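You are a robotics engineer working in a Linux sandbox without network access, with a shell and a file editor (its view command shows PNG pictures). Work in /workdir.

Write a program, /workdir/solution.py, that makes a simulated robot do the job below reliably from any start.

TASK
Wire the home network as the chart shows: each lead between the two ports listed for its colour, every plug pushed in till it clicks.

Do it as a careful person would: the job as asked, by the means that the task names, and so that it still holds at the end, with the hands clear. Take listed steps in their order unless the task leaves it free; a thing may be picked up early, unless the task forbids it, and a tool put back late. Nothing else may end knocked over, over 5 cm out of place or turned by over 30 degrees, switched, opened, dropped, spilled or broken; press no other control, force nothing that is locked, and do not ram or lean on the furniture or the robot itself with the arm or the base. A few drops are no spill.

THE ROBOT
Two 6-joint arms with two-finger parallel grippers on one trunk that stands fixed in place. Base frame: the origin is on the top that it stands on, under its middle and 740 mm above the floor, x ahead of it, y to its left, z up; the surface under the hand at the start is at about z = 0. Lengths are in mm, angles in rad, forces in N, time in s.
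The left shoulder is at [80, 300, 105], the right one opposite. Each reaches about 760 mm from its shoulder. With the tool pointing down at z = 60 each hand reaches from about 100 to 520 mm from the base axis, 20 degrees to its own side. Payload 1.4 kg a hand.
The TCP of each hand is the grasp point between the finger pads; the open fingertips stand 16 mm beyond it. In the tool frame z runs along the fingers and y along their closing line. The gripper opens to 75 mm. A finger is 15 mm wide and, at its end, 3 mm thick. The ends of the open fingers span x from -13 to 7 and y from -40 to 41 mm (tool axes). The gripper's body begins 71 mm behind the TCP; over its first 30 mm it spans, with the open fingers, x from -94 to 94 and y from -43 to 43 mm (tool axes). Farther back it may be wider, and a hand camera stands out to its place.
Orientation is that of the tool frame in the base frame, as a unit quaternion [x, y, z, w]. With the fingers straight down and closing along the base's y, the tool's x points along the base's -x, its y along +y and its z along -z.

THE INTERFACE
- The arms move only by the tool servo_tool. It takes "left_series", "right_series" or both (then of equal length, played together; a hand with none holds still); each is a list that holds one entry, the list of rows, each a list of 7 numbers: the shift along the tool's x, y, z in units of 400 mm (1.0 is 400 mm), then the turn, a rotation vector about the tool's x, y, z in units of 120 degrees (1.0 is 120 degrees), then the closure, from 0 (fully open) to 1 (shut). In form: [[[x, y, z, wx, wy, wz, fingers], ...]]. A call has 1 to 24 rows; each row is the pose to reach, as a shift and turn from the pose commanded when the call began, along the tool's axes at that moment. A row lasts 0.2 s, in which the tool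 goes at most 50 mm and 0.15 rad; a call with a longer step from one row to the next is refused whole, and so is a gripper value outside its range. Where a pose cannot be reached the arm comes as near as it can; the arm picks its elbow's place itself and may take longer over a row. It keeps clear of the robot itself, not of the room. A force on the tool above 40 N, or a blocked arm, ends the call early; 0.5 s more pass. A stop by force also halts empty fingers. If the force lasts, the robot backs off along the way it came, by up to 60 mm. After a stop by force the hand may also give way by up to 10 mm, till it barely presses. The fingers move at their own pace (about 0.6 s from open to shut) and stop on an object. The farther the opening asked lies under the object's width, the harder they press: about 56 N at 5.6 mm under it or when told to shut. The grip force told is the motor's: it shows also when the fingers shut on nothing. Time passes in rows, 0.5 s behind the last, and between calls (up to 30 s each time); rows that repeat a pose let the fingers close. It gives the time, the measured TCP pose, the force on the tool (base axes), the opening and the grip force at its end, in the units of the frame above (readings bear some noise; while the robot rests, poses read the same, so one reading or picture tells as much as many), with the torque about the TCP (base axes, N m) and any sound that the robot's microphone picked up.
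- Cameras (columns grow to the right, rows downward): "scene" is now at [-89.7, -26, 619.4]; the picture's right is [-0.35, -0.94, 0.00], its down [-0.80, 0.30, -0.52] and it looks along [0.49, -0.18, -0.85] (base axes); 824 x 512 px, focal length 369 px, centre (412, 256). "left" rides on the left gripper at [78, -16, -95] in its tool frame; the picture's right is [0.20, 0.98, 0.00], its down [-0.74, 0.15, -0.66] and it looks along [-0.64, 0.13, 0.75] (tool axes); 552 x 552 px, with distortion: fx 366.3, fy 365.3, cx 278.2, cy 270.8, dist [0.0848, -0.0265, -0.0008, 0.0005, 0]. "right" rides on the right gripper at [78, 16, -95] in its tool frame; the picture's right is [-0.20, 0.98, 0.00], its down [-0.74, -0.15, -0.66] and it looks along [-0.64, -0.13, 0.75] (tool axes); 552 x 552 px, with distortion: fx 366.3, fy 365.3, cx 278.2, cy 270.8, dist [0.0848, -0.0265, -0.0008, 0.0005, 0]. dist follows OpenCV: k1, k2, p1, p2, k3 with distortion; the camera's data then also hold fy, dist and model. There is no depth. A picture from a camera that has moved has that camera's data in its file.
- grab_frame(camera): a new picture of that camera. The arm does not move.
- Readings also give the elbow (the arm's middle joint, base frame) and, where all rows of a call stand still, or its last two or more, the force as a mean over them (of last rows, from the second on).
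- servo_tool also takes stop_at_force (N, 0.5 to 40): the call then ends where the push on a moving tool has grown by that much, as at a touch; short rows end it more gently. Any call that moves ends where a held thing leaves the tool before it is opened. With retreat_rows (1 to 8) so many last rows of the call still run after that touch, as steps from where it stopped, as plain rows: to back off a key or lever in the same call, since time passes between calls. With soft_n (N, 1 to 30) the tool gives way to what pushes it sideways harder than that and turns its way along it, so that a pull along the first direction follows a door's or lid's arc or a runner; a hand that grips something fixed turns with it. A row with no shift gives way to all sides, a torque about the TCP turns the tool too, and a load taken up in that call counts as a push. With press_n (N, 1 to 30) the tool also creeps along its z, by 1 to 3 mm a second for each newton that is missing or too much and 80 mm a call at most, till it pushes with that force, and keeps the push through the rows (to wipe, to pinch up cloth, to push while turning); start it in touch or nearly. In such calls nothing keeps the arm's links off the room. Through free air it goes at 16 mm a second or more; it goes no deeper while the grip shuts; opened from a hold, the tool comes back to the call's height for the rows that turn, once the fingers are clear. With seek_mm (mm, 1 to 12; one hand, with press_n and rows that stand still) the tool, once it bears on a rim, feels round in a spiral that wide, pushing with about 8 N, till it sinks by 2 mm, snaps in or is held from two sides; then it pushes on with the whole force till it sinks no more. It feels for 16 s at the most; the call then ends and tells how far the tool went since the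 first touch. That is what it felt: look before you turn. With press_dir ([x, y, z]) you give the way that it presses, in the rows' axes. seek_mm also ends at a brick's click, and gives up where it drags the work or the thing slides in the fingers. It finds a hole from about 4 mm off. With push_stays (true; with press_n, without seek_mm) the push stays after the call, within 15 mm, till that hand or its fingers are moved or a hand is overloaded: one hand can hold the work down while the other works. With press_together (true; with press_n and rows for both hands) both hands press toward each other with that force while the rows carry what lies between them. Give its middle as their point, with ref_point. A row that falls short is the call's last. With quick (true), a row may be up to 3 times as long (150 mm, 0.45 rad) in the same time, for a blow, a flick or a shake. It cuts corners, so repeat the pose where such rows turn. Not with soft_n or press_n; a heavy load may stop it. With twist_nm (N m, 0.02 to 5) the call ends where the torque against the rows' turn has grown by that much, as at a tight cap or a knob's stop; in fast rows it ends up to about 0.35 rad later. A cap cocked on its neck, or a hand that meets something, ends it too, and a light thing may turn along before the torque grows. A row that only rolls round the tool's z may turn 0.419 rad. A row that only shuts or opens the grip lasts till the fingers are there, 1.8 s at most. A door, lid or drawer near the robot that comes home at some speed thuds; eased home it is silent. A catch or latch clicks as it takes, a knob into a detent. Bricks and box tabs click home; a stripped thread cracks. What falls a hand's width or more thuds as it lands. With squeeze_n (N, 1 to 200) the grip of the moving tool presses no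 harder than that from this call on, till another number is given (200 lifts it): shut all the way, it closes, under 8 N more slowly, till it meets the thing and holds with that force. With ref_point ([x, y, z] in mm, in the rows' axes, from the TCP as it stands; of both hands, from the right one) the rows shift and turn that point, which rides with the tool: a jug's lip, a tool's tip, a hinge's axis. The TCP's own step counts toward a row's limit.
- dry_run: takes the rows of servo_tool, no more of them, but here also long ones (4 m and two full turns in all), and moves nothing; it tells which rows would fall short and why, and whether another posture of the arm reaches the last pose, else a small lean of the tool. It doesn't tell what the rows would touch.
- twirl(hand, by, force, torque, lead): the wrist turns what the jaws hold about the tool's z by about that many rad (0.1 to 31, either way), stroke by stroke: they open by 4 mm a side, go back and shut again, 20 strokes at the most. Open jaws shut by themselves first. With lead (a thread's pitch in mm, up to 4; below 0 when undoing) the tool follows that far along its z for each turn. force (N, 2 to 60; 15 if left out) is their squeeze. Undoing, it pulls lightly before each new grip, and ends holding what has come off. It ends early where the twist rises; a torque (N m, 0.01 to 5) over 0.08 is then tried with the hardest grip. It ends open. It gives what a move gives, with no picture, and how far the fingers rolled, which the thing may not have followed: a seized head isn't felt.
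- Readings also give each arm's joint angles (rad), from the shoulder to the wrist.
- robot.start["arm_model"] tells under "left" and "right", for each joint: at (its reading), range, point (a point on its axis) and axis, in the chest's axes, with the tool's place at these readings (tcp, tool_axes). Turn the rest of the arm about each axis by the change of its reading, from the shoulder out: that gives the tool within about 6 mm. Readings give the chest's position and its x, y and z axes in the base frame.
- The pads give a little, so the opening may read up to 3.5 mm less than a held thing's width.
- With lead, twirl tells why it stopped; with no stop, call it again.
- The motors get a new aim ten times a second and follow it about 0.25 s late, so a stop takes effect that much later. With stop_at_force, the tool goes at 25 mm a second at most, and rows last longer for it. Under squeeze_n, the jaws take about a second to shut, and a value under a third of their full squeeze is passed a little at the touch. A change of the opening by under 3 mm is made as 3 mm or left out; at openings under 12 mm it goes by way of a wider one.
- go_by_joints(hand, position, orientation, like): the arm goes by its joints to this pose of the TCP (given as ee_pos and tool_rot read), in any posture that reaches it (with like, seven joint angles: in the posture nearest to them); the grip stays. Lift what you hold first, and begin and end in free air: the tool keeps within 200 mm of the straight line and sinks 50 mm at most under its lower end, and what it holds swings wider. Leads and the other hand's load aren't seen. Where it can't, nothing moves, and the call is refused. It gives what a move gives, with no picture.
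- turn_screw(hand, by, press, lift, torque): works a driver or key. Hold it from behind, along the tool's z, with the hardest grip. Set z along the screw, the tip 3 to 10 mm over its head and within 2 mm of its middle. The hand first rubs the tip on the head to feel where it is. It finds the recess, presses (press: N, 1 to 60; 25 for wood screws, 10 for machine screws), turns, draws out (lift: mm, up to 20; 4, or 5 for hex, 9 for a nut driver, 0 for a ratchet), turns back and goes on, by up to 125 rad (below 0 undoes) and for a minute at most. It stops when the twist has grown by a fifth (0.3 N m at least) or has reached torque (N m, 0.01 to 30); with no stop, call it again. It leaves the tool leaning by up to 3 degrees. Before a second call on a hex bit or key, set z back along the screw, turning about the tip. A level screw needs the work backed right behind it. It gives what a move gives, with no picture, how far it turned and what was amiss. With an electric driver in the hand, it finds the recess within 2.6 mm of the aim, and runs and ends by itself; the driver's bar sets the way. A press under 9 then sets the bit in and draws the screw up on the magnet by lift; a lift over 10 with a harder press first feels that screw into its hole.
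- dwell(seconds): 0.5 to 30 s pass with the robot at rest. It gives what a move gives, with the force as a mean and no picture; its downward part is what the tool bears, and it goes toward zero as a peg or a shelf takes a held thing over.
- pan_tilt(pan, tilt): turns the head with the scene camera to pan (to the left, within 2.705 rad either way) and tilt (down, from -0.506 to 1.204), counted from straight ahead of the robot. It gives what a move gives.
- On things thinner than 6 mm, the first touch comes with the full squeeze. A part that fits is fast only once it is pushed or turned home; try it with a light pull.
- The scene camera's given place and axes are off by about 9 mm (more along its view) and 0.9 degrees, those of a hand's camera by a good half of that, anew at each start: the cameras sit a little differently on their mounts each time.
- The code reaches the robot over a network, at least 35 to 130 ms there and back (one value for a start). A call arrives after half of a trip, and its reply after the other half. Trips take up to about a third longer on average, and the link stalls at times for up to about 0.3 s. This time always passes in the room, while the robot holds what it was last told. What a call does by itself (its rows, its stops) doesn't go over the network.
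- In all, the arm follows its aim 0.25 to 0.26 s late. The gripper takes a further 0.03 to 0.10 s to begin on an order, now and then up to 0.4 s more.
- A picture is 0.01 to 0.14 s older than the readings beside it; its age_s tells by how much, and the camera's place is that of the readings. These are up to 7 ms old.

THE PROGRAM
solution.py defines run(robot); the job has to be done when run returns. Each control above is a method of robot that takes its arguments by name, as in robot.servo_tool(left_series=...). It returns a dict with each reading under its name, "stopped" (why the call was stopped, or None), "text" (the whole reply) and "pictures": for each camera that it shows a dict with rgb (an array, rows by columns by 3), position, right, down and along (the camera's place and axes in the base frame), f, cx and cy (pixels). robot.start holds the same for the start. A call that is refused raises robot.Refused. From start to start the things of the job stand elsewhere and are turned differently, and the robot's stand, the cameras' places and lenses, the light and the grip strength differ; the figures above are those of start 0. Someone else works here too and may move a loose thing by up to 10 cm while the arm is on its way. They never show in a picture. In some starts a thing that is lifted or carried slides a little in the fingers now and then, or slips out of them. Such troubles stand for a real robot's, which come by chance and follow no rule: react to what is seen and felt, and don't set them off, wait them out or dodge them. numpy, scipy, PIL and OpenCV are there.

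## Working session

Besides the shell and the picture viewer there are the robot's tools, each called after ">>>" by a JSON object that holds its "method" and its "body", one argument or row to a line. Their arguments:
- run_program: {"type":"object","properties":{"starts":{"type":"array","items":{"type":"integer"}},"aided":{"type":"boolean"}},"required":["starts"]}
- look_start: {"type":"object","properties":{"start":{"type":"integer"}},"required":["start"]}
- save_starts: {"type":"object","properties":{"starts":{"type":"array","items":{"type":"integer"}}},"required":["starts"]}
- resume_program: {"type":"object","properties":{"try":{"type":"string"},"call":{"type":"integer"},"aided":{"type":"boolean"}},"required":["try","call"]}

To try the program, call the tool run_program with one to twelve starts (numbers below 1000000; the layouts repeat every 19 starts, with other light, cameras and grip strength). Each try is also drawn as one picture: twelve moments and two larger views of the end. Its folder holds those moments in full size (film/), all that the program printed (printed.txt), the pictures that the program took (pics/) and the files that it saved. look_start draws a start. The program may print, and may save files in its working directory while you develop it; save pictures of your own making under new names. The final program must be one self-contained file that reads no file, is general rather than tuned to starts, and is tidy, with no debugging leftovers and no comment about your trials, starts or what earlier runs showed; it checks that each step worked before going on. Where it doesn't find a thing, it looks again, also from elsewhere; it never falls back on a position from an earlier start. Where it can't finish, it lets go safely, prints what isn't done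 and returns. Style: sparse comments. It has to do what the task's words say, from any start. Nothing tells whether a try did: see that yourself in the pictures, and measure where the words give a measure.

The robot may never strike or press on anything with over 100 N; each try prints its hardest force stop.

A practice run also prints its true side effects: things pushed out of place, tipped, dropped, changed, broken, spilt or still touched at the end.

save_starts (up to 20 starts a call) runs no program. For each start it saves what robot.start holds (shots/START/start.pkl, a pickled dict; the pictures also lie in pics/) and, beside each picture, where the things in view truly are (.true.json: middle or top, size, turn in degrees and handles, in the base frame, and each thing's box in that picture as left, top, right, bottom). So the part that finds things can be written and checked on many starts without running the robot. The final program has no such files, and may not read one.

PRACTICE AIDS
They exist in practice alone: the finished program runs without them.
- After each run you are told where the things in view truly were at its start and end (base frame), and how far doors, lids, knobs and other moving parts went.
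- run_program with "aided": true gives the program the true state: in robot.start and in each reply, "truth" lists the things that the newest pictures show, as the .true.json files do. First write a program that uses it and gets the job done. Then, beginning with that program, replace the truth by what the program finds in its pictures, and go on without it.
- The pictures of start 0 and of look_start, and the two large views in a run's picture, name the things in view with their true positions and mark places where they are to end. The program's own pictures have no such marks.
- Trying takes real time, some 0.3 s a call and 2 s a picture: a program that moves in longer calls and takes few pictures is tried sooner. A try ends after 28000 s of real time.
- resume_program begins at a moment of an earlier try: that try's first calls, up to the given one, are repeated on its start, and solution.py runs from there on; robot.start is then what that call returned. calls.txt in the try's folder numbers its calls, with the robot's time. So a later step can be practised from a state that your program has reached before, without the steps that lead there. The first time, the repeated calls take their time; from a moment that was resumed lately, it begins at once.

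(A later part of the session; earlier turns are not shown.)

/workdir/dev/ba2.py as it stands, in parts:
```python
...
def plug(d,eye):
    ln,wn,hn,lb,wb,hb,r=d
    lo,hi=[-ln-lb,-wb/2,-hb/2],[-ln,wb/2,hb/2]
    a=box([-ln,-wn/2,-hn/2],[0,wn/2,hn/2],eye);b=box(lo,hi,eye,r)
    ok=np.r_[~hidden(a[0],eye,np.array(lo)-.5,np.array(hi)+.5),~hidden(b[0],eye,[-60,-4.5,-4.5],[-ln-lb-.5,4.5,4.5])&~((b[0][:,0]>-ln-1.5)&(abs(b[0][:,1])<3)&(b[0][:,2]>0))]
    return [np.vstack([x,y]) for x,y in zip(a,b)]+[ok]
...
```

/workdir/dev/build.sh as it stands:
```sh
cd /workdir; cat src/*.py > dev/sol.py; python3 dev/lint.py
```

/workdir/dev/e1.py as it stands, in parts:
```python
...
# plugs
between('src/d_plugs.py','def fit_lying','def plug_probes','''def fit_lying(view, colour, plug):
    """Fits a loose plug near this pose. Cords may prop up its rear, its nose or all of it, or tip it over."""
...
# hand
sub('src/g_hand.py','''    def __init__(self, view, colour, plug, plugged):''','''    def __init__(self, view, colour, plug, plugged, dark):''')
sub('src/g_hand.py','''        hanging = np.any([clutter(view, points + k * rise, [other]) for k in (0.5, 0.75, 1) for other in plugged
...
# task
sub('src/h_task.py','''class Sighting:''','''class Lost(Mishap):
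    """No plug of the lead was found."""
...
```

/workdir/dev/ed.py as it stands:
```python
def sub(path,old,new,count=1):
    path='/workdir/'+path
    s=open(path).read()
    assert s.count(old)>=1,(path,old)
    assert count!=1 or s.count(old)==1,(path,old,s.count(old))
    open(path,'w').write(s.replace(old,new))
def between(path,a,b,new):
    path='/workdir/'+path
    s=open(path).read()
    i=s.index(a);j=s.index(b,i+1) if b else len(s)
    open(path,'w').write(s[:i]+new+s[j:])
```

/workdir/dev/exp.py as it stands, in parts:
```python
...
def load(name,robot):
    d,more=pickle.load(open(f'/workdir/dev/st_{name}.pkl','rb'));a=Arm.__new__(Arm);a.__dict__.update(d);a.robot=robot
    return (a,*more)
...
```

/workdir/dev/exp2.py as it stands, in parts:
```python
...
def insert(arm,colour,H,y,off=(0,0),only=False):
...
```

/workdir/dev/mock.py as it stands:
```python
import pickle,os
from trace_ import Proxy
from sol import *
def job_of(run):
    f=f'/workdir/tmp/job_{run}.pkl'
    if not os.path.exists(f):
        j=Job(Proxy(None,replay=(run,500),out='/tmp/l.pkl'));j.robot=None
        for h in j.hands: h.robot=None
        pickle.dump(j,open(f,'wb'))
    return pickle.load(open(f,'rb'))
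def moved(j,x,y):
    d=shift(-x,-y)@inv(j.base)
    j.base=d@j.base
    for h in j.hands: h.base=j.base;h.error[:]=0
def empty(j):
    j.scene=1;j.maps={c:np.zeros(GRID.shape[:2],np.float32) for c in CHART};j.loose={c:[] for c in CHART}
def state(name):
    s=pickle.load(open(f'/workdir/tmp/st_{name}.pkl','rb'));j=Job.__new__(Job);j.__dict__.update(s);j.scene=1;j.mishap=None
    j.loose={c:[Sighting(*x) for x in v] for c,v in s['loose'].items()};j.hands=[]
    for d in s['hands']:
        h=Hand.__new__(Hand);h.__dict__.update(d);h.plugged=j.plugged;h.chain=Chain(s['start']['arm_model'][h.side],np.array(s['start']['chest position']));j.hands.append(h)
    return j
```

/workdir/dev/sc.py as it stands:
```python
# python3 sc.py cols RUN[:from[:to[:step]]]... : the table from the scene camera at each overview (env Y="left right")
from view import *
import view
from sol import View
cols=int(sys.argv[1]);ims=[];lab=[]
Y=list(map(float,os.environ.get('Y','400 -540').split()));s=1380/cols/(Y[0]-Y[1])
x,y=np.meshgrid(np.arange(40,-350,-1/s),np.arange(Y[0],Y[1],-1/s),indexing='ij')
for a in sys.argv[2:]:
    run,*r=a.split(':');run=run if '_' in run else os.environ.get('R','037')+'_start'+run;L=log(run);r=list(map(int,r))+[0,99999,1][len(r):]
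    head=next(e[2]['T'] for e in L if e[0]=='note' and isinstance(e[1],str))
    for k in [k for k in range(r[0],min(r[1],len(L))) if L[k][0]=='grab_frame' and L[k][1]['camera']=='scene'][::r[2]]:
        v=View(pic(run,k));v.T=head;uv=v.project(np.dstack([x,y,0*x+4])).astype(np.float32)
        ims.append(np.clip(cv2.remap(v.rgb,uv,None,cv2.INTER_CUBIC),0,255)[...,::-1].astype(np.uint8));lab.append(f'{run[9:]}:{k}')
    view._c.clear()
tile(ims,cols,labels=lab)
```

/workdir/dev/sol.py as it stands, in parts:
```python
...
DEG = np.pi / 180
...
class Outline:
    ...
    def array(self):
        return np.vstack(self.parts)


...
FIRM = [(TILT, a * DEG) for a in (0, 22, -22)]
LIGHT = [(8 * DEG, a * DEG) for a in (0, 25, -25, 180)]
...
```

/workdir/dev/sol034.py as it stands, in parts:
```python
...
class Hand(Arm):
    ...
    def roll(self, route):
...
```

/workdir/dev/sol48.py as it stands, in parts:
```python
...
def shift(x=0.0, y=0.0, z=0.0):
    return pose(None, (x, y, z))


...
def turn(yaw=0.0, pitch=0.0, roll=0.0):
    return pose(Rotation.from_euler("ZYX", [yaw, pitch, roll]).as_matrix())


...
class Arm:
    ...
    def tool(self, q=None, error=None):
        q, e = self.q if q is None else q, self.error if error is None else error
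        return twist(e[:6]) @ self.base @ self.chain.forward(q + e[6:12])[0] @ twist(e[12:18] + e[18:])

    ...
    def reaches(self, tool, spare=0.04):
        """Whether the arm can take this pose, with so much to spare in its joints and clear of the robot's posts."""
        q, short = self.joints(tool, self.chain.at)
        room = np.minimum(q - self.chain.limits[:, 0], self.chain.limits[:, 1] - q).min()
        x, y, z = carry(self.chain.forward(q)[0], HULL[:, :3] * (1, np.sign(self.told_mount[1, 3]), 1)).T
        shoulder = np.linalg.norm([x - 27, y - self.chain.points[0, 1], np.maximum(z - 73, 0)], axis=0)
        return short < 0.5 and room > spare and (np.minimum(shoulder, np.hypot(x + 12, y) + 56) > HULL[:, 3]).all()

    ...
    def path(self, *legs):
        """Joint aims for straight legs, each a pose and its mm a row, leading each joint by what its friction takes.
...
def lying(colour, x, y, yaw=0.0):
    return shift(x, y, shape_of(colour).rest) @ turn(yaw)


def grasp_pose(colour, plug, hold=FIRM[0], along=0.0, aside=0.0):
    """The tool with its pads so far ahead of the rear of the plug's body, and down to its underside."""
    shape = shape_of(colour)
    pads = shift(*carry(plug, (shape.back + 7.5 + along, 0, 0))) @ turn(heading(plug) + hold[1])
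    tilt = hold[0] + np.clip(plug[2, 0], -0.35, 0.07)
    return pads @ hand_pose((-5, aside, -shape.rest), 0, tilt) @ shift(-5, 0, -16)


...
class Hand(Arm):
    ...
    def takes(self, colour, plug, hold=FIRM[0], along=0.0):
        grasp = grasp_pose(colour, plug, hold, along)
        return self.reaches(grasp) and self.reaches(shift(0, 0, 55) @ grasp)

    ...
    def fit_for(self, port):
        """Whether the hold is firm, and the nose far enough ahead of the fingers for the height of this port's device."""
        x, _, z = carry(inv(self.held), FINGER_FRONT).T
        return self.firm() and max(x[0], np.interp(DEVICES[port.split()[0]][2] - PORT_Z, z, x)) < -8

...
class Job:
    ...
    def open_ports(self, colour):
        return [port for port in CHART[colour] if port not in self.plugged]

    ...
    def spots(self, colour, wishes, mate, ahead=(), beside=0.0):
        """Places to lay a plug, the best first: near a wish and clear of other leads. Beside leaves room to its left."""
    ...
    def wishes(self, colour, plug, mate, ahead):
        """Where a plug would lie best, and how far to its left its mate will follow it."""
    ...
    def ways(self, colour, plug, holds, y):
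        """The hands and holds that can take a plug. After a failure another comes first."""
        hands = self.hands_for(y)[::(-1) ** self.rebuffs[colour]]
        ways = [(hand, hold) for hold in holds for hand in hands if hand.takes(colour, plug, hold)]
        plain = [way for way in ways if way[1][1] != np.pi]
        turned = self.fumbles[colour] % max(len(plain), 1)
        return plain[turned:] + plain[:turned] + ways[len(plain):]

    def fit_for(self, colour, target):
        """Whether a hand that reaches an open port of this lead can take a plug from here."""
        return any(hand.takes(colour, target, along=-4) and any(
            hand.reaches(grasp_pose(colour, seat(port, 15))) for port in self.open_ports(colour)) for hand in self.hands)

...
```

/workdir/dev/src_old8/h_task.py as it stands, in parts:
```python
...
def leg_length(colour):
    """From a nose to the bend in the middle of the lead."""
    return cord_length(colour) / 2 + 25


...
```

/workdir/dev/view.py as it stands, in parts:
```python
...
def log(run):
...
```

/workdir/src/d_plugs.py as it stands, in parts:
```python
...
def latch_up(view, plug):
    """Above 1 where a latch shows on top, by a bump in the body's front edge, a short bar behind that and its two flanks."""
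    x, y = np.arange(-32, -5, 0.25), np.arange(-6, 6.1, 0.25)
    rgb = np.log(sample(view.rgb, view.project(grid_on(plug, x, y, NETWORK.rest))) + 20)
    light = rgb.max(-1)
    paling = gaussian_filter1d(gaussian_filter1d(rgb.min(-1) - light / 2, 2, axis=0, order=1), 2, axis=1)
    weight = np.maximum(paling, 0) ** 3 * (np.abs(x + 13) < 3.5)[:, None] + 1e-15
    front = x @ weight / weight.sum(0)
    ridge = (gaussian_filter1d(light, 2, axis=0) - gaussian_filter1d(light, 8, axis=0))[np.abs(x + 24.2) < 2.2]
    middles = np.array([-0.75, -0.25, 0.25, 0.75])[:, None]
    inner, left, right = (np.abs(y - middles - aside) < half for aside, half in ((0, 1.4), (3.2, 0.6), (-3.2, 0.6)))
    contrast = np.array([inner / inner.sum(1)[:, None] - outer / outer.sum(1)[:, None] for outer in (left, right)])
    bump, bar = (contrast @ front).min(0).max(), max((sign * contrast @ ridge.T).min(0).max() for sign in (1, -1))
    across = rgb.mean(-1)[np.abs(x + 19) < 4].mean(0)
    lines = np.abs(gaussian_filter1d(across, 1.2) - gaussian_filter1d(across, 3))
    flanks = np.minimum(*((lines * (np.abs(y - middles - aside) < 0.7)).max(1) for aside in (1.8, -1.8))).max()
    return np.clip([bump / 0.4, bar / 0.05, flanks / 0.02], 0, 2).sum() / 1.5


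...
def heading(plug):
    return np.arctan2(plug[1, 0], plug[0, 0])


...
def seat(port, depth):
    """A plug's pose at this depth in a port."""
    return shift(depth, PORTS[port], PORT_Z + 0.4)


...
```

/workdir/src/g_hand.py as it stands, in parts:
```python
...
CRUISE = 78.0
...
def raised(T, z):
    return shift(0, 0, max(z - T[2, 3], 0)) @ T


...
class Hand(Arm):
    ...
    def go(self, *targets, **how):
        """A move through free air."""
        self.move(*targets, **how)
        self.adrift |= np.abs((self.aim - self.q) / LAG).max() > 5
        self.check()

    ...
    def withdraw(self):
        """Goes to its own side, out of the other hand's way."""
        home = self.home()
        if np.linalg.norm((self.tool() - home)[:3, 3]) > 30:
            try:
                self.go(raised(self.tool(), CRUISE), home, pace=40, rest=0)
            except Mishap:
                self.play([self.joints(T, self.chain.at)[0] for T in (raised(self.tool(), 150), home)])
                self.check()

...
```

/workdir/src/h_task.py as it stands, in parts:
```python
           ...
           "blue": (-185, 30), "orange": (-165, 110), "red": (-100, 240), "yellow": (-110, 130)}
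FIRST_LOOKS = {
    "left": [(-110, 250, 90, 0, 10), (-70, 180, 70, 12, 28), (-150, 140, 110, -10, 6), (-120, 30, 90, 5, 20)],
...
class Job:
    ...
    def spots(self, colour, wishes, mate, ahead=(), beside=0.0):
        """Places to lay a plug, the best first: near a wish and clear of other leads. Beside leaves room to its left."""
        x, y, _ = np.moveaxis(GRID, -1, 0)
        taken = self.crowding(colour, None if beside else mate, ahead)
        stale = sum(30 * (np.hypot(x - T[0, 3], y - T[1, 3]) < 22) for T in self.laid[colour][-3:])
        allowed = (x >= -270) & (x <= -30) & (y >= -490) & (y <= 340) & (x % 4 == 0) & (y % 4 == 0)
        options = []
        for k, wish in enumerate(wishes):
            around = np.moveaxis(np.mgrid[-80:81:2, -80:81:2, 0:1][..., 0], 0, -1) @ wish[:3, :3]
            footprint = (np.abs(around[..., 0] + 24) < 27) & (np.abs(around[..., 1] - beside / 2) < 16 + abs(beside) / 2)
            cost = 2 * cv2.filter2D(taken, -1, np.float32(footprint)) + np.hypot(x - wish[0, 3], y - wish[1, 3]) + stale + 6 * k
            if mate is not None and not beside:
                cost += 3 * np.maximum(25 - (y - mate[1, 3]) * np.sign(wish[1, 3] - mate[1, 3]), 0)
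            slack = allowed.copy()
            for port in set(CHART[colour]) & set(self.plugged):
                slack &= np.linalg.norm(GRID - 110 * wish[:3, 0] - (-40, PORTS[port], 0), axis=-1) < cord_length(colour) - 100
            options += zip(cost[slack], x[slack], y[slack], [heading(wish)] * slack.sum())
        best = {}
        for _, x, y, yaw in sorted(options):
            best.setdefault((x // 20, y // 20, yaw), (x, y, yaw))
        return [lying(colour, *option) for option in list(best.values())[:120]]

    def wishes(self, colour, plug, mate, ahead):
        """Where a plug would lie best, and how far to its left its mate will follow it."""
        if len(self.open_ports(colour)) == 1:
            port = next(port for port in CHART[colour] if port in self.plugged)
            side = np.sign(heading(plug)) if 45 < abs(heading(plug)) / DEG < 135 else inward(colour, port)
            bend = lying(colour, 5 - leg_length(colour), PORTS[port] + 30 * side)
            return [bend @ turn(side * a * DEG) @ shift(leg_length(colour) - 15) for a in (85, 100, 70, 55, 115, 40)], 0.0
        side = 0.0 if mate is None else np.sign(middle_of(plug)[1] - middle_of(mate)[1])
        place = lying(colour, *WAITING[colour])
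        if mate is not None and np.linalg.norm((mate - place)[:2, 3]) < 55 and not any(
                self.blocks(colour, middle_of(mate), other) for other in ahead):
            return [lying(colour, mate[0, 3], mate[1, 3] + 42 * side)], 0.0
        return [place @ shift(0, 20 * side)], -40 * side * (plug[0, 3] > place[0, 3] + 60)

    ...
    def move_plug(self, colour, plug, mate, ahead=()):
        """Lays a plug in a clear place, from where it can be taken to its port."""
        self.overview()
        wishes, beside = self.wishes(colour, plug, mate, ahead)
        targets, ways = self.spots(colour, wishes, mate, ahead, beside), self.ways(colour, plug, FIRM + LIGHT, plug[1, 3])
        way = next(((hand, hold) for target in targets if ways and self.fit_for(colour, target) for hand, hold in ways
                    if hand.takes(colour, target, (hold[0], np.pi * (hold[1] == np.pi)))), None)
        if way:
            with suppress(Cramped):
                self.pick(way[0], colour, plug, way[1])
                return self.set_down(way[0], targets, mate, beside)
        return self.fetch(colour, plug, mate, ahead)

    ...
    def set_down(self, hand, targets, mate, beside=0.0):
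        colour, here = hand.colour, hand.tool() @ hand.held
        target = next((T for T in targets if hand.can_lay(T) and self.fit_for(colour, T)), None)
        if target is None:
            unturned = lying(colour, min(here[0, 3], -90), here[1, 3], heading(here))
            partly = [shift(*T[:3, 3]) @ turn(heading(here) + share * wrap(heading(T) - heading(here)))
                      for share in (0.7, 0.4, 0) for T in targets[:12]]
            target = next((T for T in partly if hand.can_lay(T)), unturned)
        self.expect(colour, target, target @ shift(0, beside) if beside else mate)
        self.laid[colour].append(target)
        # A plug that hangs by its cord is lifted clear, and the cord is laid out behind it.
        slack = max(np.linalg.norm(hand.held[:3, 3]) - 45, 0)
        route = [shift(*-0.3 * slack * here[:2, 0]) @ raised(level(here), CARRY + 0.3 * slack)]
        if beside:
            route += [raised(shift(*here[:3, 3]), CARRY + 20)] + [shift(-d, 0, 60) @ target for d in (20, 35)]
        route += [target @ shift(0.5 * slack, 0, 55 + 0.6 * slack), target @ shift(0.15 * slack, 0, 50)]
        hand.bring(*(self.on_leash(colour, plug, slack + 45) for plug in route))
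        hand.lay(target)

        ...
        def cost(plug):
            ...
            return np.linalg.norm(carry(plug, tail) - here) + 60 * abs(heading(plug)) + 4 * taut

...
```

View /workdir/v/m.png

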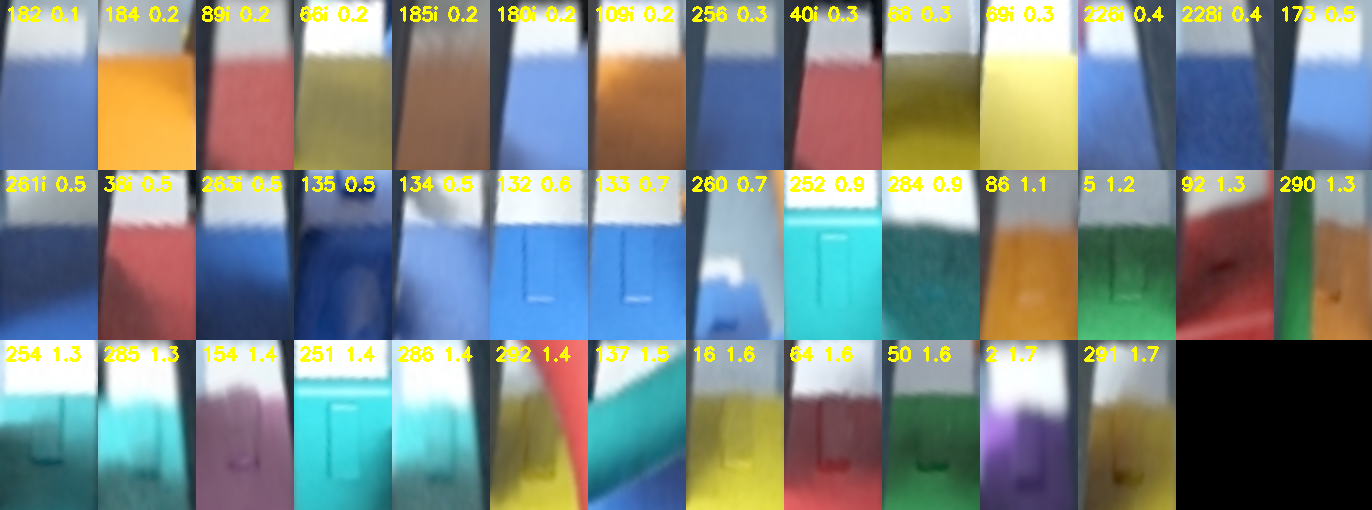

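```bash
cd /workdir/dev && cat > an68.py <<'EOF'
from view import *
from sol import *
D=pickle.load(open('/tmp/latch.pkl','rb'));D2=pickle.load(open('/tmp/latch48.pkl','rb'))
INV={289,288,407,5,295,19,4,297,296,567,90}|{1000+n for n in(182,184,256,68,173)};BAD={492,39,248,58,317,172,465,246,383,359}|{1000+n for n in(135,134,260,284,92,137,252,251)}
x, y = np.arange(-32, -5, 0.25), np.arange(-6, 6.1, 0.25)
def feats(rgb,o=3.2,w=0.6):
    rgb = np.log(rgb + 20)
    light = rgb.max(-1)
    paling = gaussian_filter1d(gaussian_filter1d(rgb.min(-1) - light / 2, 2, axis=0, order=1), 2, axis=1)
    weight = np.maximum(paling, 0) ** 3 * (np.abs(x + 13) < 3.5)[:, None] + 1e-15
    front = x @ weight / weight.sum(0)
    middles = np.array([-0.75, -0.25, 0.25, 0.75])[:, None]
    B=[np.abs(y-middles-a)<b for a,b in((0,1.4),(-o,w),(o,w))];B=[b/b.sum(1)[:,None] for b in B]
    C=np.array([B[0]-B[1],B[0]-B[2]]);out=[(C@front).min(0).max()]
    for im in light,rgb.mean(-1):
        ridge = (gaussian_filter1d(im, 2, axis=0) - gaussian_filter1d(im, 8, axis=0))[np.abs(x + 24.2) < 2.2]
        bar=C@ridge.T;out.append(max(bar.min(0).max(),(-bar).min(0).max()))
    out.append(max(out[1:]))
    prof=rgb.mean(-1)[(x>-23)&(x<-15)].mean(0);ln=np.abs(gaussian_filter1d(prof,1.2)-gaussian_filter1d(prof,3))
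    sides=[(ln*(np.abs(y-middles-a)<0.7)).max(1) for a in(-1.8,1.8)]
    out.append(np.minimum(*sides).max())
    # a dark line: darker than both neighbours
    p=gaussian_filter1d(prof,1);dip=np.minimum(np.roll(p,4),np.roll(p,-4))-p
    out.append(dip[np.abs(np.abs(y)-1.8)<1.1].max())
    return np.array(out)
E=[(n,np.array([feats(i['rgb']) for i in it]),iv or n in INV) for n,(it,m,iv) in [*enumerate(D),*enumerate(D2,1000)] if n not in BAD]
N=np.vstack([f for n,f,iv in E if iv]);P=np.vstack([f for n,f,iv in E if not iv])
np.set_printoptions(precision=3,suppress=True)
print(len(N),len(P));print('neg50',np.median(N,0),'\nneg90',np.percentile(N,90,0),'\nnegmx',N.max(0),'\npos03',np.percentile(P,3,0),'\npos10',np.percentile(P,10,0),'\npos50',np.median(P,0))
print([F for n,F,iv in E if n in(1132,1133)])
for name,sc in ('now',{0:.4,1:.05,4:.02}),('mean',{0:.4,2:.05,4:.02}),('mean2',{0:.4,2:.04,4:.02}),('max',{0:.4,3:.05,4:.02}),('dip',{0:.4,3:.05,5:.02}),('dipm',{0:.4,2:.04,5:.02}),('dipm3',{0:.4,2:.05,5:.03}),('no',{0:.4,2:.05}):
    f=lambda F:sum(np.clip(F[:,k]/s,0,2) for k,s in sc.items())
    n=np.sort(f(N));print(name,n[-4:],'below max',(f(P)<n[-1]).sum(),'3rd',(f(P)<n[-3]).sum(),'means',np.sort([f(F).mean() for n,F,iv in E if iv])[-4:],[(round(float(v),2),n) for v,n in sorted((f(F).mean(),n) for n,F,iv in E if not iv)[:6]])
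EOF
python3 an68.py
```

```text
89 967
neg50 [0.    0.011 0.012 0.012 0.005 0.004] 
neg90 [0.099 0.027 0.03  0.031 0.009 0.015] 
negmx [0.235 0.068 0.055 0.068 0.02  0.053] 
pos03 [-0.062  0.024  0.036  0.039  0.005 -0.001] 
pos10 [0.233 0.036 0.057 0.06  0.007 0.009] 
pos50 [0.786 0.119 0.171 0.171 0.014 0.045]
[array([[0.085, 0.01 , 0.078, 0.078, 0.007, 0.114],
       [0.043, 0.028, 0.149, 0.149, 0.009, 0.136],
       [0.072, 0.01 , 0.086, 0.086, 0.011, 0.127]]), array([[-0.048,  0.01 ,  0.101,  0.101,  0.013,  0.133],
       [-0.072,  0.042,  0.175,  0.175,  0.008,  0.157],
       [-0.077,  0.016,  0.111,  0.111,  0.015,  0.147]])]
now [1.328 1.439 1.615 1.641] below max 32 3rd 21 means [1.008 1.326 1.328 1.439] [(0.83, 132), (0.94, 1132), (1.05, 1133), (1.13, 87), (1.18, 15), (1.23, 270)]
mean [1.238 1.278 1.397 2.105] below max 20 3rd 4 means [1.146 1.278 1.397 1.653] [(0.94, 132), (1.29, 139), (1.36, 270), (1.48, 15), (1.58, 87), (1.63, 267)]
mean2 [1.485 1.5   1.564 2.38 ] below max 24 3rd 6 means [1.341 1.5   1.564 1.887] [(1.0, 132), (1.46, 139), (1.59, 270), (1.72, 15), (1.81, 267), (1.88, 87)]
max [1.397 1.439 1.615 2.105] below max 20 3rd 5 means [1.278 1.397 1.439 1.653] [(0.94, 132), (1.36, 270), (1.48, 15), (1.58, 87), (1.6, 139), (1.63, 267)]
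dip [1.78  1.962 2.289 3.101] below max 53 3rd 15 means [1.423 1.726 1.962 2.053] [(0.36, 131), (0.7, 267), (0.92, 270), (1.57, 266), (1.58, 1218), (1.61, 481)]
dipm [1.854 1.864 2.398 3.377] below max 69 3rd 9 means [1.53  1.854 1.864 2.286] [(0.44, 131), (0.88, 267), (1.15, 270), (1.72, 1218), (1.75, 481), (1.87, 266)]
dipm3 [1.341 1.373 1.671 2.882] below max 57 3rd 8 means [1.139 1.336 1.373 1.904] [(0.36, 131), (0.7, 267), (0.92, 270), (1.3, 1218), (1.45, 266), (1.51, 481)]
no [0.86  0.887 0.985 1.101] below max 18 3rd 10 means [0.668 0.782 0.887 0.936] [(0.36, 131), (0.45, 132), (0.7, 267), (0.8, 568), (0.89, 139), (0.91, 270)]
```

```bash
cd /workdir && cat > /tmp/e.py <<'EOF'
import sys;sys.path.insert(0,'/workdir/dev')
from ed import *
sub('src/d_plugs.py','''    light = rgb.max(-1)
    paling = gaussian_filter1d(gaussian_filter1d(rgb.min(-1) - light / 2, 2''','''    light = rgb.mean(-1)
    paling = gaussian_filter1d(gaussian_filter1d(rgb.min(-1) - rgb.max(-1) / 2, 2''')
sub('src/d_plugs.py','across = rgb.mean(-1)[np.abs(x + 19)','across = light[np.abs(x + 19)')
EOF
python3 /tmp/e.py; sh dev/build.sh; cd dev; cat > an69.py <<'EOF'
from mock import *
def f(T): return '(%.0f %.0f %.0f)'%(T[0,3],T[1,3],heading(T)/DEG)
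for name in '048_start139_1504','048_start141_1965','048_start141_2126':
    j=state(name);c='blue';p=j.loose[c][0].plug;port=j.open_ports(c)[0]
    print(name,f(p),port,[h.reaches(grasp_pose(c,seat(port,15))) for h in j.hands])
    print(' ways',[(h.side,np.round(np.array(o)/DEG)) for h,o in j.ways(c,p,FIRM+LIGHT,p[1,3])])
    W,_=j.wishes(c,p,None,());T=j.spots(c,W,None);print(' wishes',[f(w) for w in W])
    print(' fit',[(k,f(t)) for k,t in enumerate(T) if j.fit_for(c,t)][:8])
    for h in j.hands:
      for hold in FIRM[0],LIGHT[0]:
        print(' ',h.side,hold[0]/DEG)
        for x in -100,-150,-200,-250:
            row=[]
            for y in ((-150,-100,-50,0,50) if '139' in name else (-150,-200,-250,-300)):
                a=[a for a in range(-180,180,10) if h.takes(c,lying(c,x,y,a*DEG),hold)];row.append((y,min(a+[999]),max(a+[-999])))
            print('   ',x,row)
EOF
python3 an69.py; cat ../src/e_kin.py
```

```text
048_start139_1504 (-201 -42 92) switch 5 [np.True_, np.False_]
 ways [('right', array([30.,  0.])), ('right', array([30., 22.])), ('right', array([ 30., -22.])), ('right', array([8., 0.])), ('right', array([ 8., 25.])), ('right', array([  8., -25.])), ('left', array([  8., 180.]))]
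 wishes ['(-183 -47 85)', '(-233 -49 100)', '(-135 -58 70)', '(-91 -81 55)', '(-280 -64 115)', '(-54 -114 40)']
 fit []
  left 29.999999999999996
    -100 [(-150, -140, 50), (-100, -140, 50), (-50, -130, 60), (0, -120, 60), (50, -110, 70)]
    -150 [(-150, -150, 40), (-100, -140, 50), (-50, -140, 50), (0, -130, 60), (50, -110, 60)]
    -200 [(-150, -160, 30), (-100, -150, 40), (-50, -140, 40), (0, -130, 50), (50, -120, 50)]
    -250 [(-150, -160, 30), (-100, -160, 30), (-50, -150, 0), (0, -140, 30), (50, -120, 40)]
  left 8.0
    -100 [(-150, -160, 60), (-100, -150, 70), (-50, -150, 70), (0, -140, 80), (50, -130, 90)]
    -150 [(-150, -160, 50), (-100, -160, 60), (-50, -150, 70), (0, -140, 70), (50, -130, 80)]
    -200 [(-150, -170, 50), (-100, -170, 50), (-50, -160, 60), (0, -150, 70), (50, -140, 80)]
    -250 [(-150, -170, 40), (-100, -170, 40), (-50, -170, 50), (0, -160, 60), (50, -150, 70)]
  right 29.999999999999996
    -100 [(-150, -40, 140), (-100, -30, 130), (-50, -20, 130), (0, 0, 120), (50, 20, 100)]
    -150 [(-150, -50, 150), (-100, -30, 140), (-50, -20, 140), (0, -10, 130), (50, 10, 120)]
    -200 [(-150, -40, 150), (-100, -30, 150), (-50, -20, 150), (0, -10, 140), (50, 10, 130)]
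    -250 [(-150, -30, 160), (-100, -30, 160), (-50, -20, 160), (0, -10, 150), (50, 10, 140)]
  right 8.0
    -100 [(-150, -70, 150), (-100, -60, 160), (-50, -10, 110), (0, 999, -999), (50, 999, -999)]
    -150 [(-150, -60, 160), (-100, -60, 160), (-50, -40, 150), (0, 40, 70), (50, 999, -999)]
    -200 [(-150, -50, 170), (-100, -50, 170), (-50, -50, 170), (0, 0, 130), (50, 999, -999)]
    -250 [(-150, -50, 170), (-100, -40, 170), (-50, -40, 170), (0, -20, 150), (50, 999, -999)]
048_start141_1965 (-242 -199 -123) panel D [np.False_, np.True_]
 ways [('left', array([30.,  0.])), ('left', array([30., 22.])), ('left', array([ 30., -22.])), ('left', array([8., 0.])), ('left', array([ 8., 25.])), ('left', array([  8., -25.])), ('right', array([  8., 180.])), ('left', array([  8., 180.]))]
 wishes ['(-183 -235 -85)', '(-233 -233 -100)', '(-135 -224 -70)', '(-91 -201 -55)', '(-280 -218 -115)', '(-54 -168 -40)']
 fit []
  left 29.999999999999996
    -100 [(-150, -120, 20), (-200, -110, 10), (-250, -100, -10), (-300, -70, -40)]
    -150 [(-150, -130, 30), (-200, -120, 10), (-250, -110, 0), (-300, -100, -20)]
    -200 [(-150, -140, 30), (-200, -140, 20), (-250, -130, 0), (-300, -110, -20)]
    -250 [(-150, -150, 30), (-200, -150, 20), (-250, -140, 0), (-300, -130, -10)]
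  left 8.0
    -100 [(-150, -90, 0), (-200, 999, -999), (-250, 999, -999), (-300, 999, -999)]
    -150 [(-150, -140, 40), (-200, -90, -20), (-250, 999, -999), (-300, 999, -999)]
    -200 [(-150, -160, 60), (-200, -140, 20), (-250, 999, -999), (-300, 999, -999)]
    -250 [(-150, -170, 50), (-200, -170, 40), (-250, -110, -30), (-300, 999, -999)]
  right 29.999999999999996
    -100 [(-150, -50, 120), (-200, -60, 120), (-250, -70, 120), (-300, -80, 110)]
    -150 [(-150, -50, 130), (-200, -60, 130), (-250, -60, 130), (-300, -70, 120)]
    -200 [(-150, -50, 140), (-200, -50, 140), (-250, -60, 130), (-300, -60, 120)]
    -250 [(-150, -40, 150), (-200, -40, 140), (-250, -50, 130), (-300, -60, 120)]
  right 8.0
    -100 [(-150, -70, 150), (-200, -70, 140), (-250, -80, 140), (-300, -90, 130)]
    -150 [(-150, -60, 150), (-200, -70, 150), (-250, -80, 140), (-300, -90, 130)]
    -200 [(-150, -60, 160), (-200, -60, 150), (-250, -70, 140), (-300, -80, 140)]
    -250 [(-150, -50, 170), (-200, -60, 160), (-250, -70, 150), (-300, -80, 140)]
048_start141_2126 (-140 -153 170) panel D [np.False_, np.True_]
 ways [('right', array([  8., -25.])), ('right', array([  8., 180.]))]
 wishes ['(-183 -235 -85)', '(-233 -233 -100)', '(-135 -224 -70)', '(-91 -201 -55)', '(-280 -218 -115)', '(-54 -168 -40)']
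 fit []
  left 29.999999999999996
    -100 [(-150, -120, 30), (-200, -110, 10), (-250, -100, -10), (-300, -70, -40)]
    -150 [(-150, -130, 30), (-200, -120, 20), (-250, -110, 0), (-300, -100, -20)]
    -200 [(-150, -140, 30), (-200, -140, 20), (-250, -130, 0), (-300, -110, -20)]
    -250 [(-150, -150, 30), (-200, -150, 20), (-250, -140, 0), (-300, -130, -10)]
  left 8.0
    -100 [(-150, -90, 0), (-200, 999, -999), (-250, 999, -999), (-300, 999, -999)]
    -150 [(-150, -140, 40), (-200, -90, -20), (-250, 999, -999), (-300, 999, -999)]
    -200 [(-150, -160, 60), (-200, -130, 20), (-250, 999, -999), (-300, 999, -999)]
    -250 [(-150, -170, 50), (-200, -170, 40), (-250, -110, -30), (-300, 999, -999)]
  right 29.999999999999996
    -100 [(-150, -50, 120), (-200, -60, 120), (-250, -70, 120), (-300, -80, 110)]
    -150 [(-150, -50, 130), (-200, -60, 130), (-250, -60, 130), (-300, -70, 120)]
    -200 [(-150, -50, 140), (-200, -50, 140), (-250, -60, 130), (-300, -60, 120)]
    -250 [(-150, -40, 150), (-200, -40, 140), (-250, -50, 130), (-300, -60, 120)]
  right 8.0
    -100 [(-150, -70, 150), (-200, -70, 140), (-250, -80, 140), (-300, -90, 130)]
    -150 [(-150, -60, 150), (-200, -70, 150), (-250, -80, 140), (-300, -90, 130)]
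    -200 [(-150, -60, 160), (-200, -60, 150), (-250, -70, 140), (-300, -80, 140)]
    -250 [(-150, -50, 170), (-200, -60, 160), (-250, -70, 150), (-300, -80, 140)]


# ---------------------------------------------------------------- kinematics

JOINTS = [0, 1, 3, 4, 5, 6]


class Chain:
    def __init__(self, model, chest):
        self.at = np.array(model["at"])[JOINTS]
        self.points = np.array(model["point"])[JOINTS] + chest
        self.axes = unit(np.array(model["axis"])[JOINTS])
        self.limits = np.array(model["range"])[JOINTS]
        self.tool = pose(Rotation.from_matrix(np.array(model["tool_axes"]).T).as_matrix(), model["tcp"] + chest)

    def forward(self, q):
        """The tool's pose and the Jacobian at the TCP."""
        T, axes, points = np.eye(4), [], []
        for axis, point, angle in zip(self.axes, self.points, q - self.at):
            axes.append(T[:3, :3] @ axis)
            points.append(carry(T, point))
            rot = cv2.Rodrigues(axis * angle)[0]
            T = T @ pose(rot, point - rot @ point)
        T = T @ self.tool
        axes = np.array(axes)
        return T, np.vstack([np.cross(axes, T[:3, 3] - np.array(points)).T, axes.T])

    def inverse(self, T, q, zeros):
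        """The joint angles for a pose, and how far they fall short of it."""
        scale = np.array([1, 1, 1, 60, 60, 60.0])
        for _ in range(50):
            now, J = self.forward(q + zeros)
            miss = scale * np.r_[T[:3, 3] - now[:3, 3], Rotation.from_matrix(T[:3, :3] @ now[:3, :3].T).as_rotvec()]
            if np.linalg.norm(miss) < 0.01:
                break
            J = J * scale[:, None]
            step = np.linalg.solve(J.T @ J + 20 * np.eye(6), J.T @ miss)
            J = J * (q != np.where(step < 0, *self.limits.T))
            step = np.linalg.solve(J.T @ J + 20 * np.eye(6), J.T @ miss)
            if np.abs(step).max() < 1e-5:
                break
            q = np.clip(q + step * min(1, 0.4 / np.abs(step).max()), *self.limits.T)
        return q, np.linalg.norm(miss)
```

```bash
cd /workdir && awk '$1>=2039 && $1<=2066' runs/048_start141/trace.txt | cut -c1-220; echo; awk '$1>=2198 && $1<=2330' runs/048_start144/trace.txt | cut -c1-170 | head -50; cd dev; R=048 Y="260 -400" python3 sc.py 4 144:1600:4300
```

```text
2039 1386   locate -> (<-184.7 -237.3 7.0 | -105 0 -2>) 
2039 1386   move_plug blue <-184.7 -237.3 7.0 | -105 0 -2> None
2039 1386    fetch blue <-184.7 -237.3 7.0 | -105 0 -2> None ()
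2039 1386     cord blue <-184.7 -237.3 7.0 | -105 0 -2> -> . 354 [-168.80 -194.98] [-5.23 -13.90]
2039 1386     pinch R blue 1.30 105.00
2043 1386      look R True -> . NOT PLACED
2043 1386      cord_shift blue -> [-5.30 1.46 -0.00] 
2048 1411      shut R 8 -> None w 4.0 z 5.4
2050 1413      shut R 20 -> None w 3.8 z 5.4
2052 1420     lay R <-248.0 -248.0 6.0 | -102 0 0>
2055 1425  plug_end blue 4
2055 1425   locate blue
2056 1428     play -> False STOP stopped in row 13 (right hand): the force on the tool passed its limit at 42 N (the readings are from after the stop); the commanded pose is now the m
2057 1429      align R -> None 
2060 1429    overview  -> None k=2059
2060 1429    cord blue -> . 258 [-28.00 -23.60] [-120.19 -150.17]

2198 1334   locate -> (<-193.7 73.2 6.0 | 41 0 0>,<-289.2 -150.5 4.1 | -62 -2 1>) 
2198 1334    cord blue <-193.7 73.2 6.0 | 41 0 0> -> . 378 [-230.22 46.60] [-305.91 -108.05]
2198 1334   pick L blue <-193.7 73.2 6.0 | 41 0 0> (0.52,0.00) False
2212 1334    fingers -> (-1,False,-0.25,24.30,4.93) 
2217 1334    latch_up -> 0.97 
2220 1383    shut L 4 -> None w 13.7 z 6.2
2222 1385    shut L 20 -> None w 13.7 z 6.2
2225 1385    refit L -> (<-195.7 64.5 -1.0 | 17 32 0>,0.88) held <32.0 0.0 3.8 | 0 12 0>
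2225 1385    latch_up -> 3.07 
2227 1388   study
2232 1388    refit L -> (<-198.6 64.8 84.5 | 17 20 -0>,0.59) held <32.1 0.0 3.6 | 0 12 -0>
2232 1388    latch_up -> 4.00 
2237 1388    refit L -> (<-197.7 65.5 85.3 | 17 1 -1>,0.24) held <32.5 -0.1 2.9 | 0 12 -0>
2237 1388    latch_up -> 3.24 
2239 1396   plug_in L switch 5
2244 1396    refit L -> (<-21.5 -17.3 38.6 | -1 7 0>,0.94) held <27.1 -0.1 0.7 | 0 19 0>
2244 1396   plug_in MISHAP the plug has shifted between the fingers
2244 1396  plug_end MISHAP the plug has shifted between the fingers
2244 1396  put_down L
2247 1403   lay L <-200.0 36.0 6.0 | 0 0 0>
2250 1408  inspect (switch 5)
2261 1408   shortfall blue switch 5 -> 0.00 k=2252
2261 1408   mend switch 5 blue
2262 1414    push_home L switch 5 blue 0.77
2269 1423     shut L 20 -> None w 0.0 z 22.0
2271 1423    push_home MISHAP the plug slipped
2271 1423   mend MISHAP the plug slipped
2271 1423  plug_end blue 0
2271 1423   locate blue
2274 1423    overview  -> None k=2273
2274 1423    cord blue -> . 372 [-289.67 -118.64] [-173.74 54.64]
```

View /workdir/v/m.png

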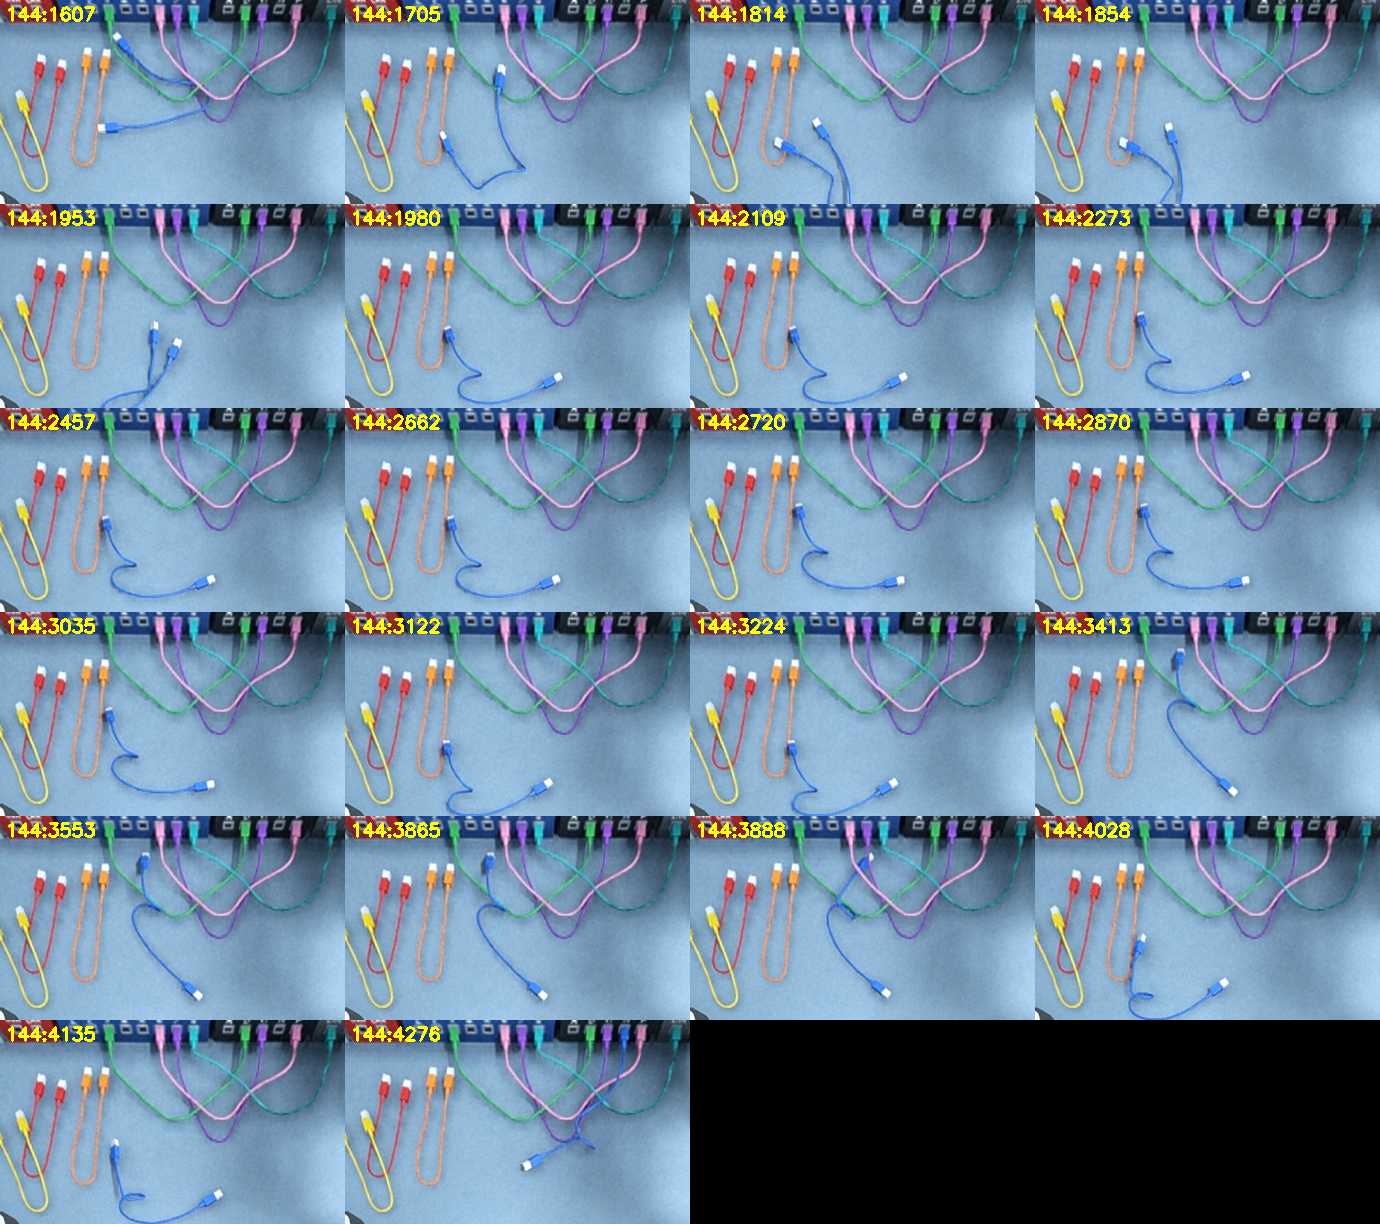

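```bash
cd /workdir && cat > /tmp/e.py <<'EOF'
import sys;sys.path.insert(0,'/workdir/dev')
from ed import *
between('src/h_task.py','''            options += zip(cost[slack]''','''    def wishes''','''            cells = {}
            for option in sorted(zip(cost[slack], x[slack], y[slack])):
                cells.setdefault((option[1] // 20, option[2] // 20), (*option, heading(wish)))
            options += list(cells.values())[:120 if len(wishes) == 1 else 25]
        return [lying(colour, *place) for _, *place in sorted(options)]

''')
sub('src/h_task.py','''            return [bend @ turn(side * a * DEG) @ shift(leg_length(colour) - 15) for a in (85, 100, 70, 55, 115, 40)], 0.0
''','''            return [bend @ turn(leg) @ shift(leg_length(colour) - 65) @ turn(nose - leg) @ shift(50)
                    for leg, nose in side * SPREADS], 0.0
''')
sub('src/h_task.py','''FIRST_LOOKS = {''','''# Headings for the free leg of a lead that has one end plugged in, each with a heading for its plug.
SPREADS = np.array([(85, 85), (100, 100), (70, 70), (55, 55), (115, 115), (40, 40), (90, 55), (90, 40), (90, 25)]) * DEG
FIRST_LOOKS = {''')
sub('src/h_task.py','''        route += [target @ shift(0.5 * slack, 0, 55 + 0.6 * slack), target @ shift(0.15 * slack, 0, 50)]
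''','''        elif not slack and len(self.open_ports(colour)) == 1 and abs(heading(target)) < abs(heading(here)) - 20 * DEG:
            # The cord springs back unless it is bent further.
            route += [target @ shift(-25, 0, 45) @ turn(-np.sign(heading(target)) * a * DEG) @ shift(25) for a in (0, 30, 50)]
        route += [target @ shift(0.5 * slack, 0, 55 + 0.6 * slack), target @ shift(0.15 * slack, 0, 50)]
''')
sub('src/h_task.py','''np.pi * (hold[1] == np.pi)))), None)
''','''np.pi * (hold[1] == np.pi)))), None)
        if ways and not way and self.fetches[colour] % 2:
            way = ways[0]
''')
sub('src/g_hand.py','''            try:
                self.go(raised(self.tool(), CRUISE), home''','''            self.opening = max(self.opening, 44)
            try:
                self.go(raised(self.tool(), CRUISE), home''')
EOF
python3 /tmp/e.py; sh dev/build.sh; cd dev; sed -i '/for h in j.hands:$/,$d' an69.py; cat >> an69.py <<'EOF'
    import time;t=time.time()
    ways=j.ways(c,p,FIRM+LIGHT,p[1,3])
    print(' way',next(((hand.side, hold,f(target)) for target in T if ways and j.fit_for(c, target) for hand, hold in ways if hand.takes(c, target, (hold[0], np.pi * (hold[1] == np.pi)))), None),time.time()-t)
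EOF
python3 an69.py; grep -n "withdraw()\|overview()" ../src/*.py | wc -l
```

```text
048_start139_1504 (-201 -42 92) switch 5 [np.True_, np.False_]
 ways [('right', array([30.,  0.])), ('right', array([30., 22.])), ('right', array([ 30., -22.])), ('right', array([8., 0.])), ('right', array([ 8., 25.])), ('right', array([  8., -25.])), ('left', array([  8., 180.]))]
 wishes ['(-183 -47 85)', '(-233 -49 100)', '(-135 -58 70)', '(-91 -81 55)', '(-280 -64 115)', '(-54 -114 40)', '(-171 -56 55)', '(-162 -64 40)', '(-155 -75 25)']
 fit [(67, '(-172 -72 40)'), (86, '(-176 -84 40)'), (94, '(-160 -20 55)'), (103, '(-184 -96 40)'), (114, '(-188 -104 40)'), (116, '(-152 0 55)'), (126, '(-160 -20 55)'), (129, '(-164 -60 40)')]
 way ('right', (0.5235987755982988, 0.0), '(-172 -72 40)') 0.6369302272796631
048_start141_1965 (-242 -199 -123) panel D [np.False_, np.True_]
 ways [('left', array([30.,  0.])), ('left', array([30., 22.])), ('left', array([ 30., -22.])), ('left', array([8., 0.])), ('left', array([ 8., 25.])), ('left', array([  8., -25.])), ('right', array([  8., 180.])), ('left', array([  8., 180.]))]
 wishes ['(-183 -235 -85)', '(-233 -233 -100)', '(-135 -224 -70)', '(-91 -201 -55)', '(-280 -218 -115)', '(-54 -168 -40)', '(-171 -227 -55)', '(-162 -218 -40)', '(-155 -207 -25)']
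 fit [(45, '(-188 -236 -55)'), (48, '(-184 -244 -55)'), (49, '(-180 -236 -55)'), (50, '(-180 -244 -55)'), (57, '(-188 -220 -55)'), (65, '(-180 -220 -55)'), (80, '(-168 -264 -55)'), (91, '(-164 -224 -40)')]
 way ('left', (0.5235987755982988, 0.0), '(-188 -236 -55)') 0.7371976375579834
048_start141_2126 (-140 -153 170) panel D [np.False_, np.True_]
 ways [('right', array([  8., -25.])), ('right', array([  8., 180.]))]
 wishes ['(-183 -235 -85)', '(-233 -233 -100)', '(-135 -224 -70)', '(-91 -201 -55)', '(-280 -218 -115)', '(-54 -168 -40)', '(-171 -227 -55)', '(-162 -218 -40)', '(-155 -207 -25)']
 fit [(56, '(-180 -228 -55)'), (58, '(-184 -224 -55)'), (62, '(-192 -220 -55)'), (65, '(-176 -256 -55)'), (68, '(-180 -220 -55)'), (89, '(-184 -244 -55)'), (90, '(-164 -224 -40)'), (99, '(-164 -308 -70)')]
 way ('right', (0.13962634015954636, -0.4363323129985824), '(-180 -228 -55)') 0.9092733860015869
11
```

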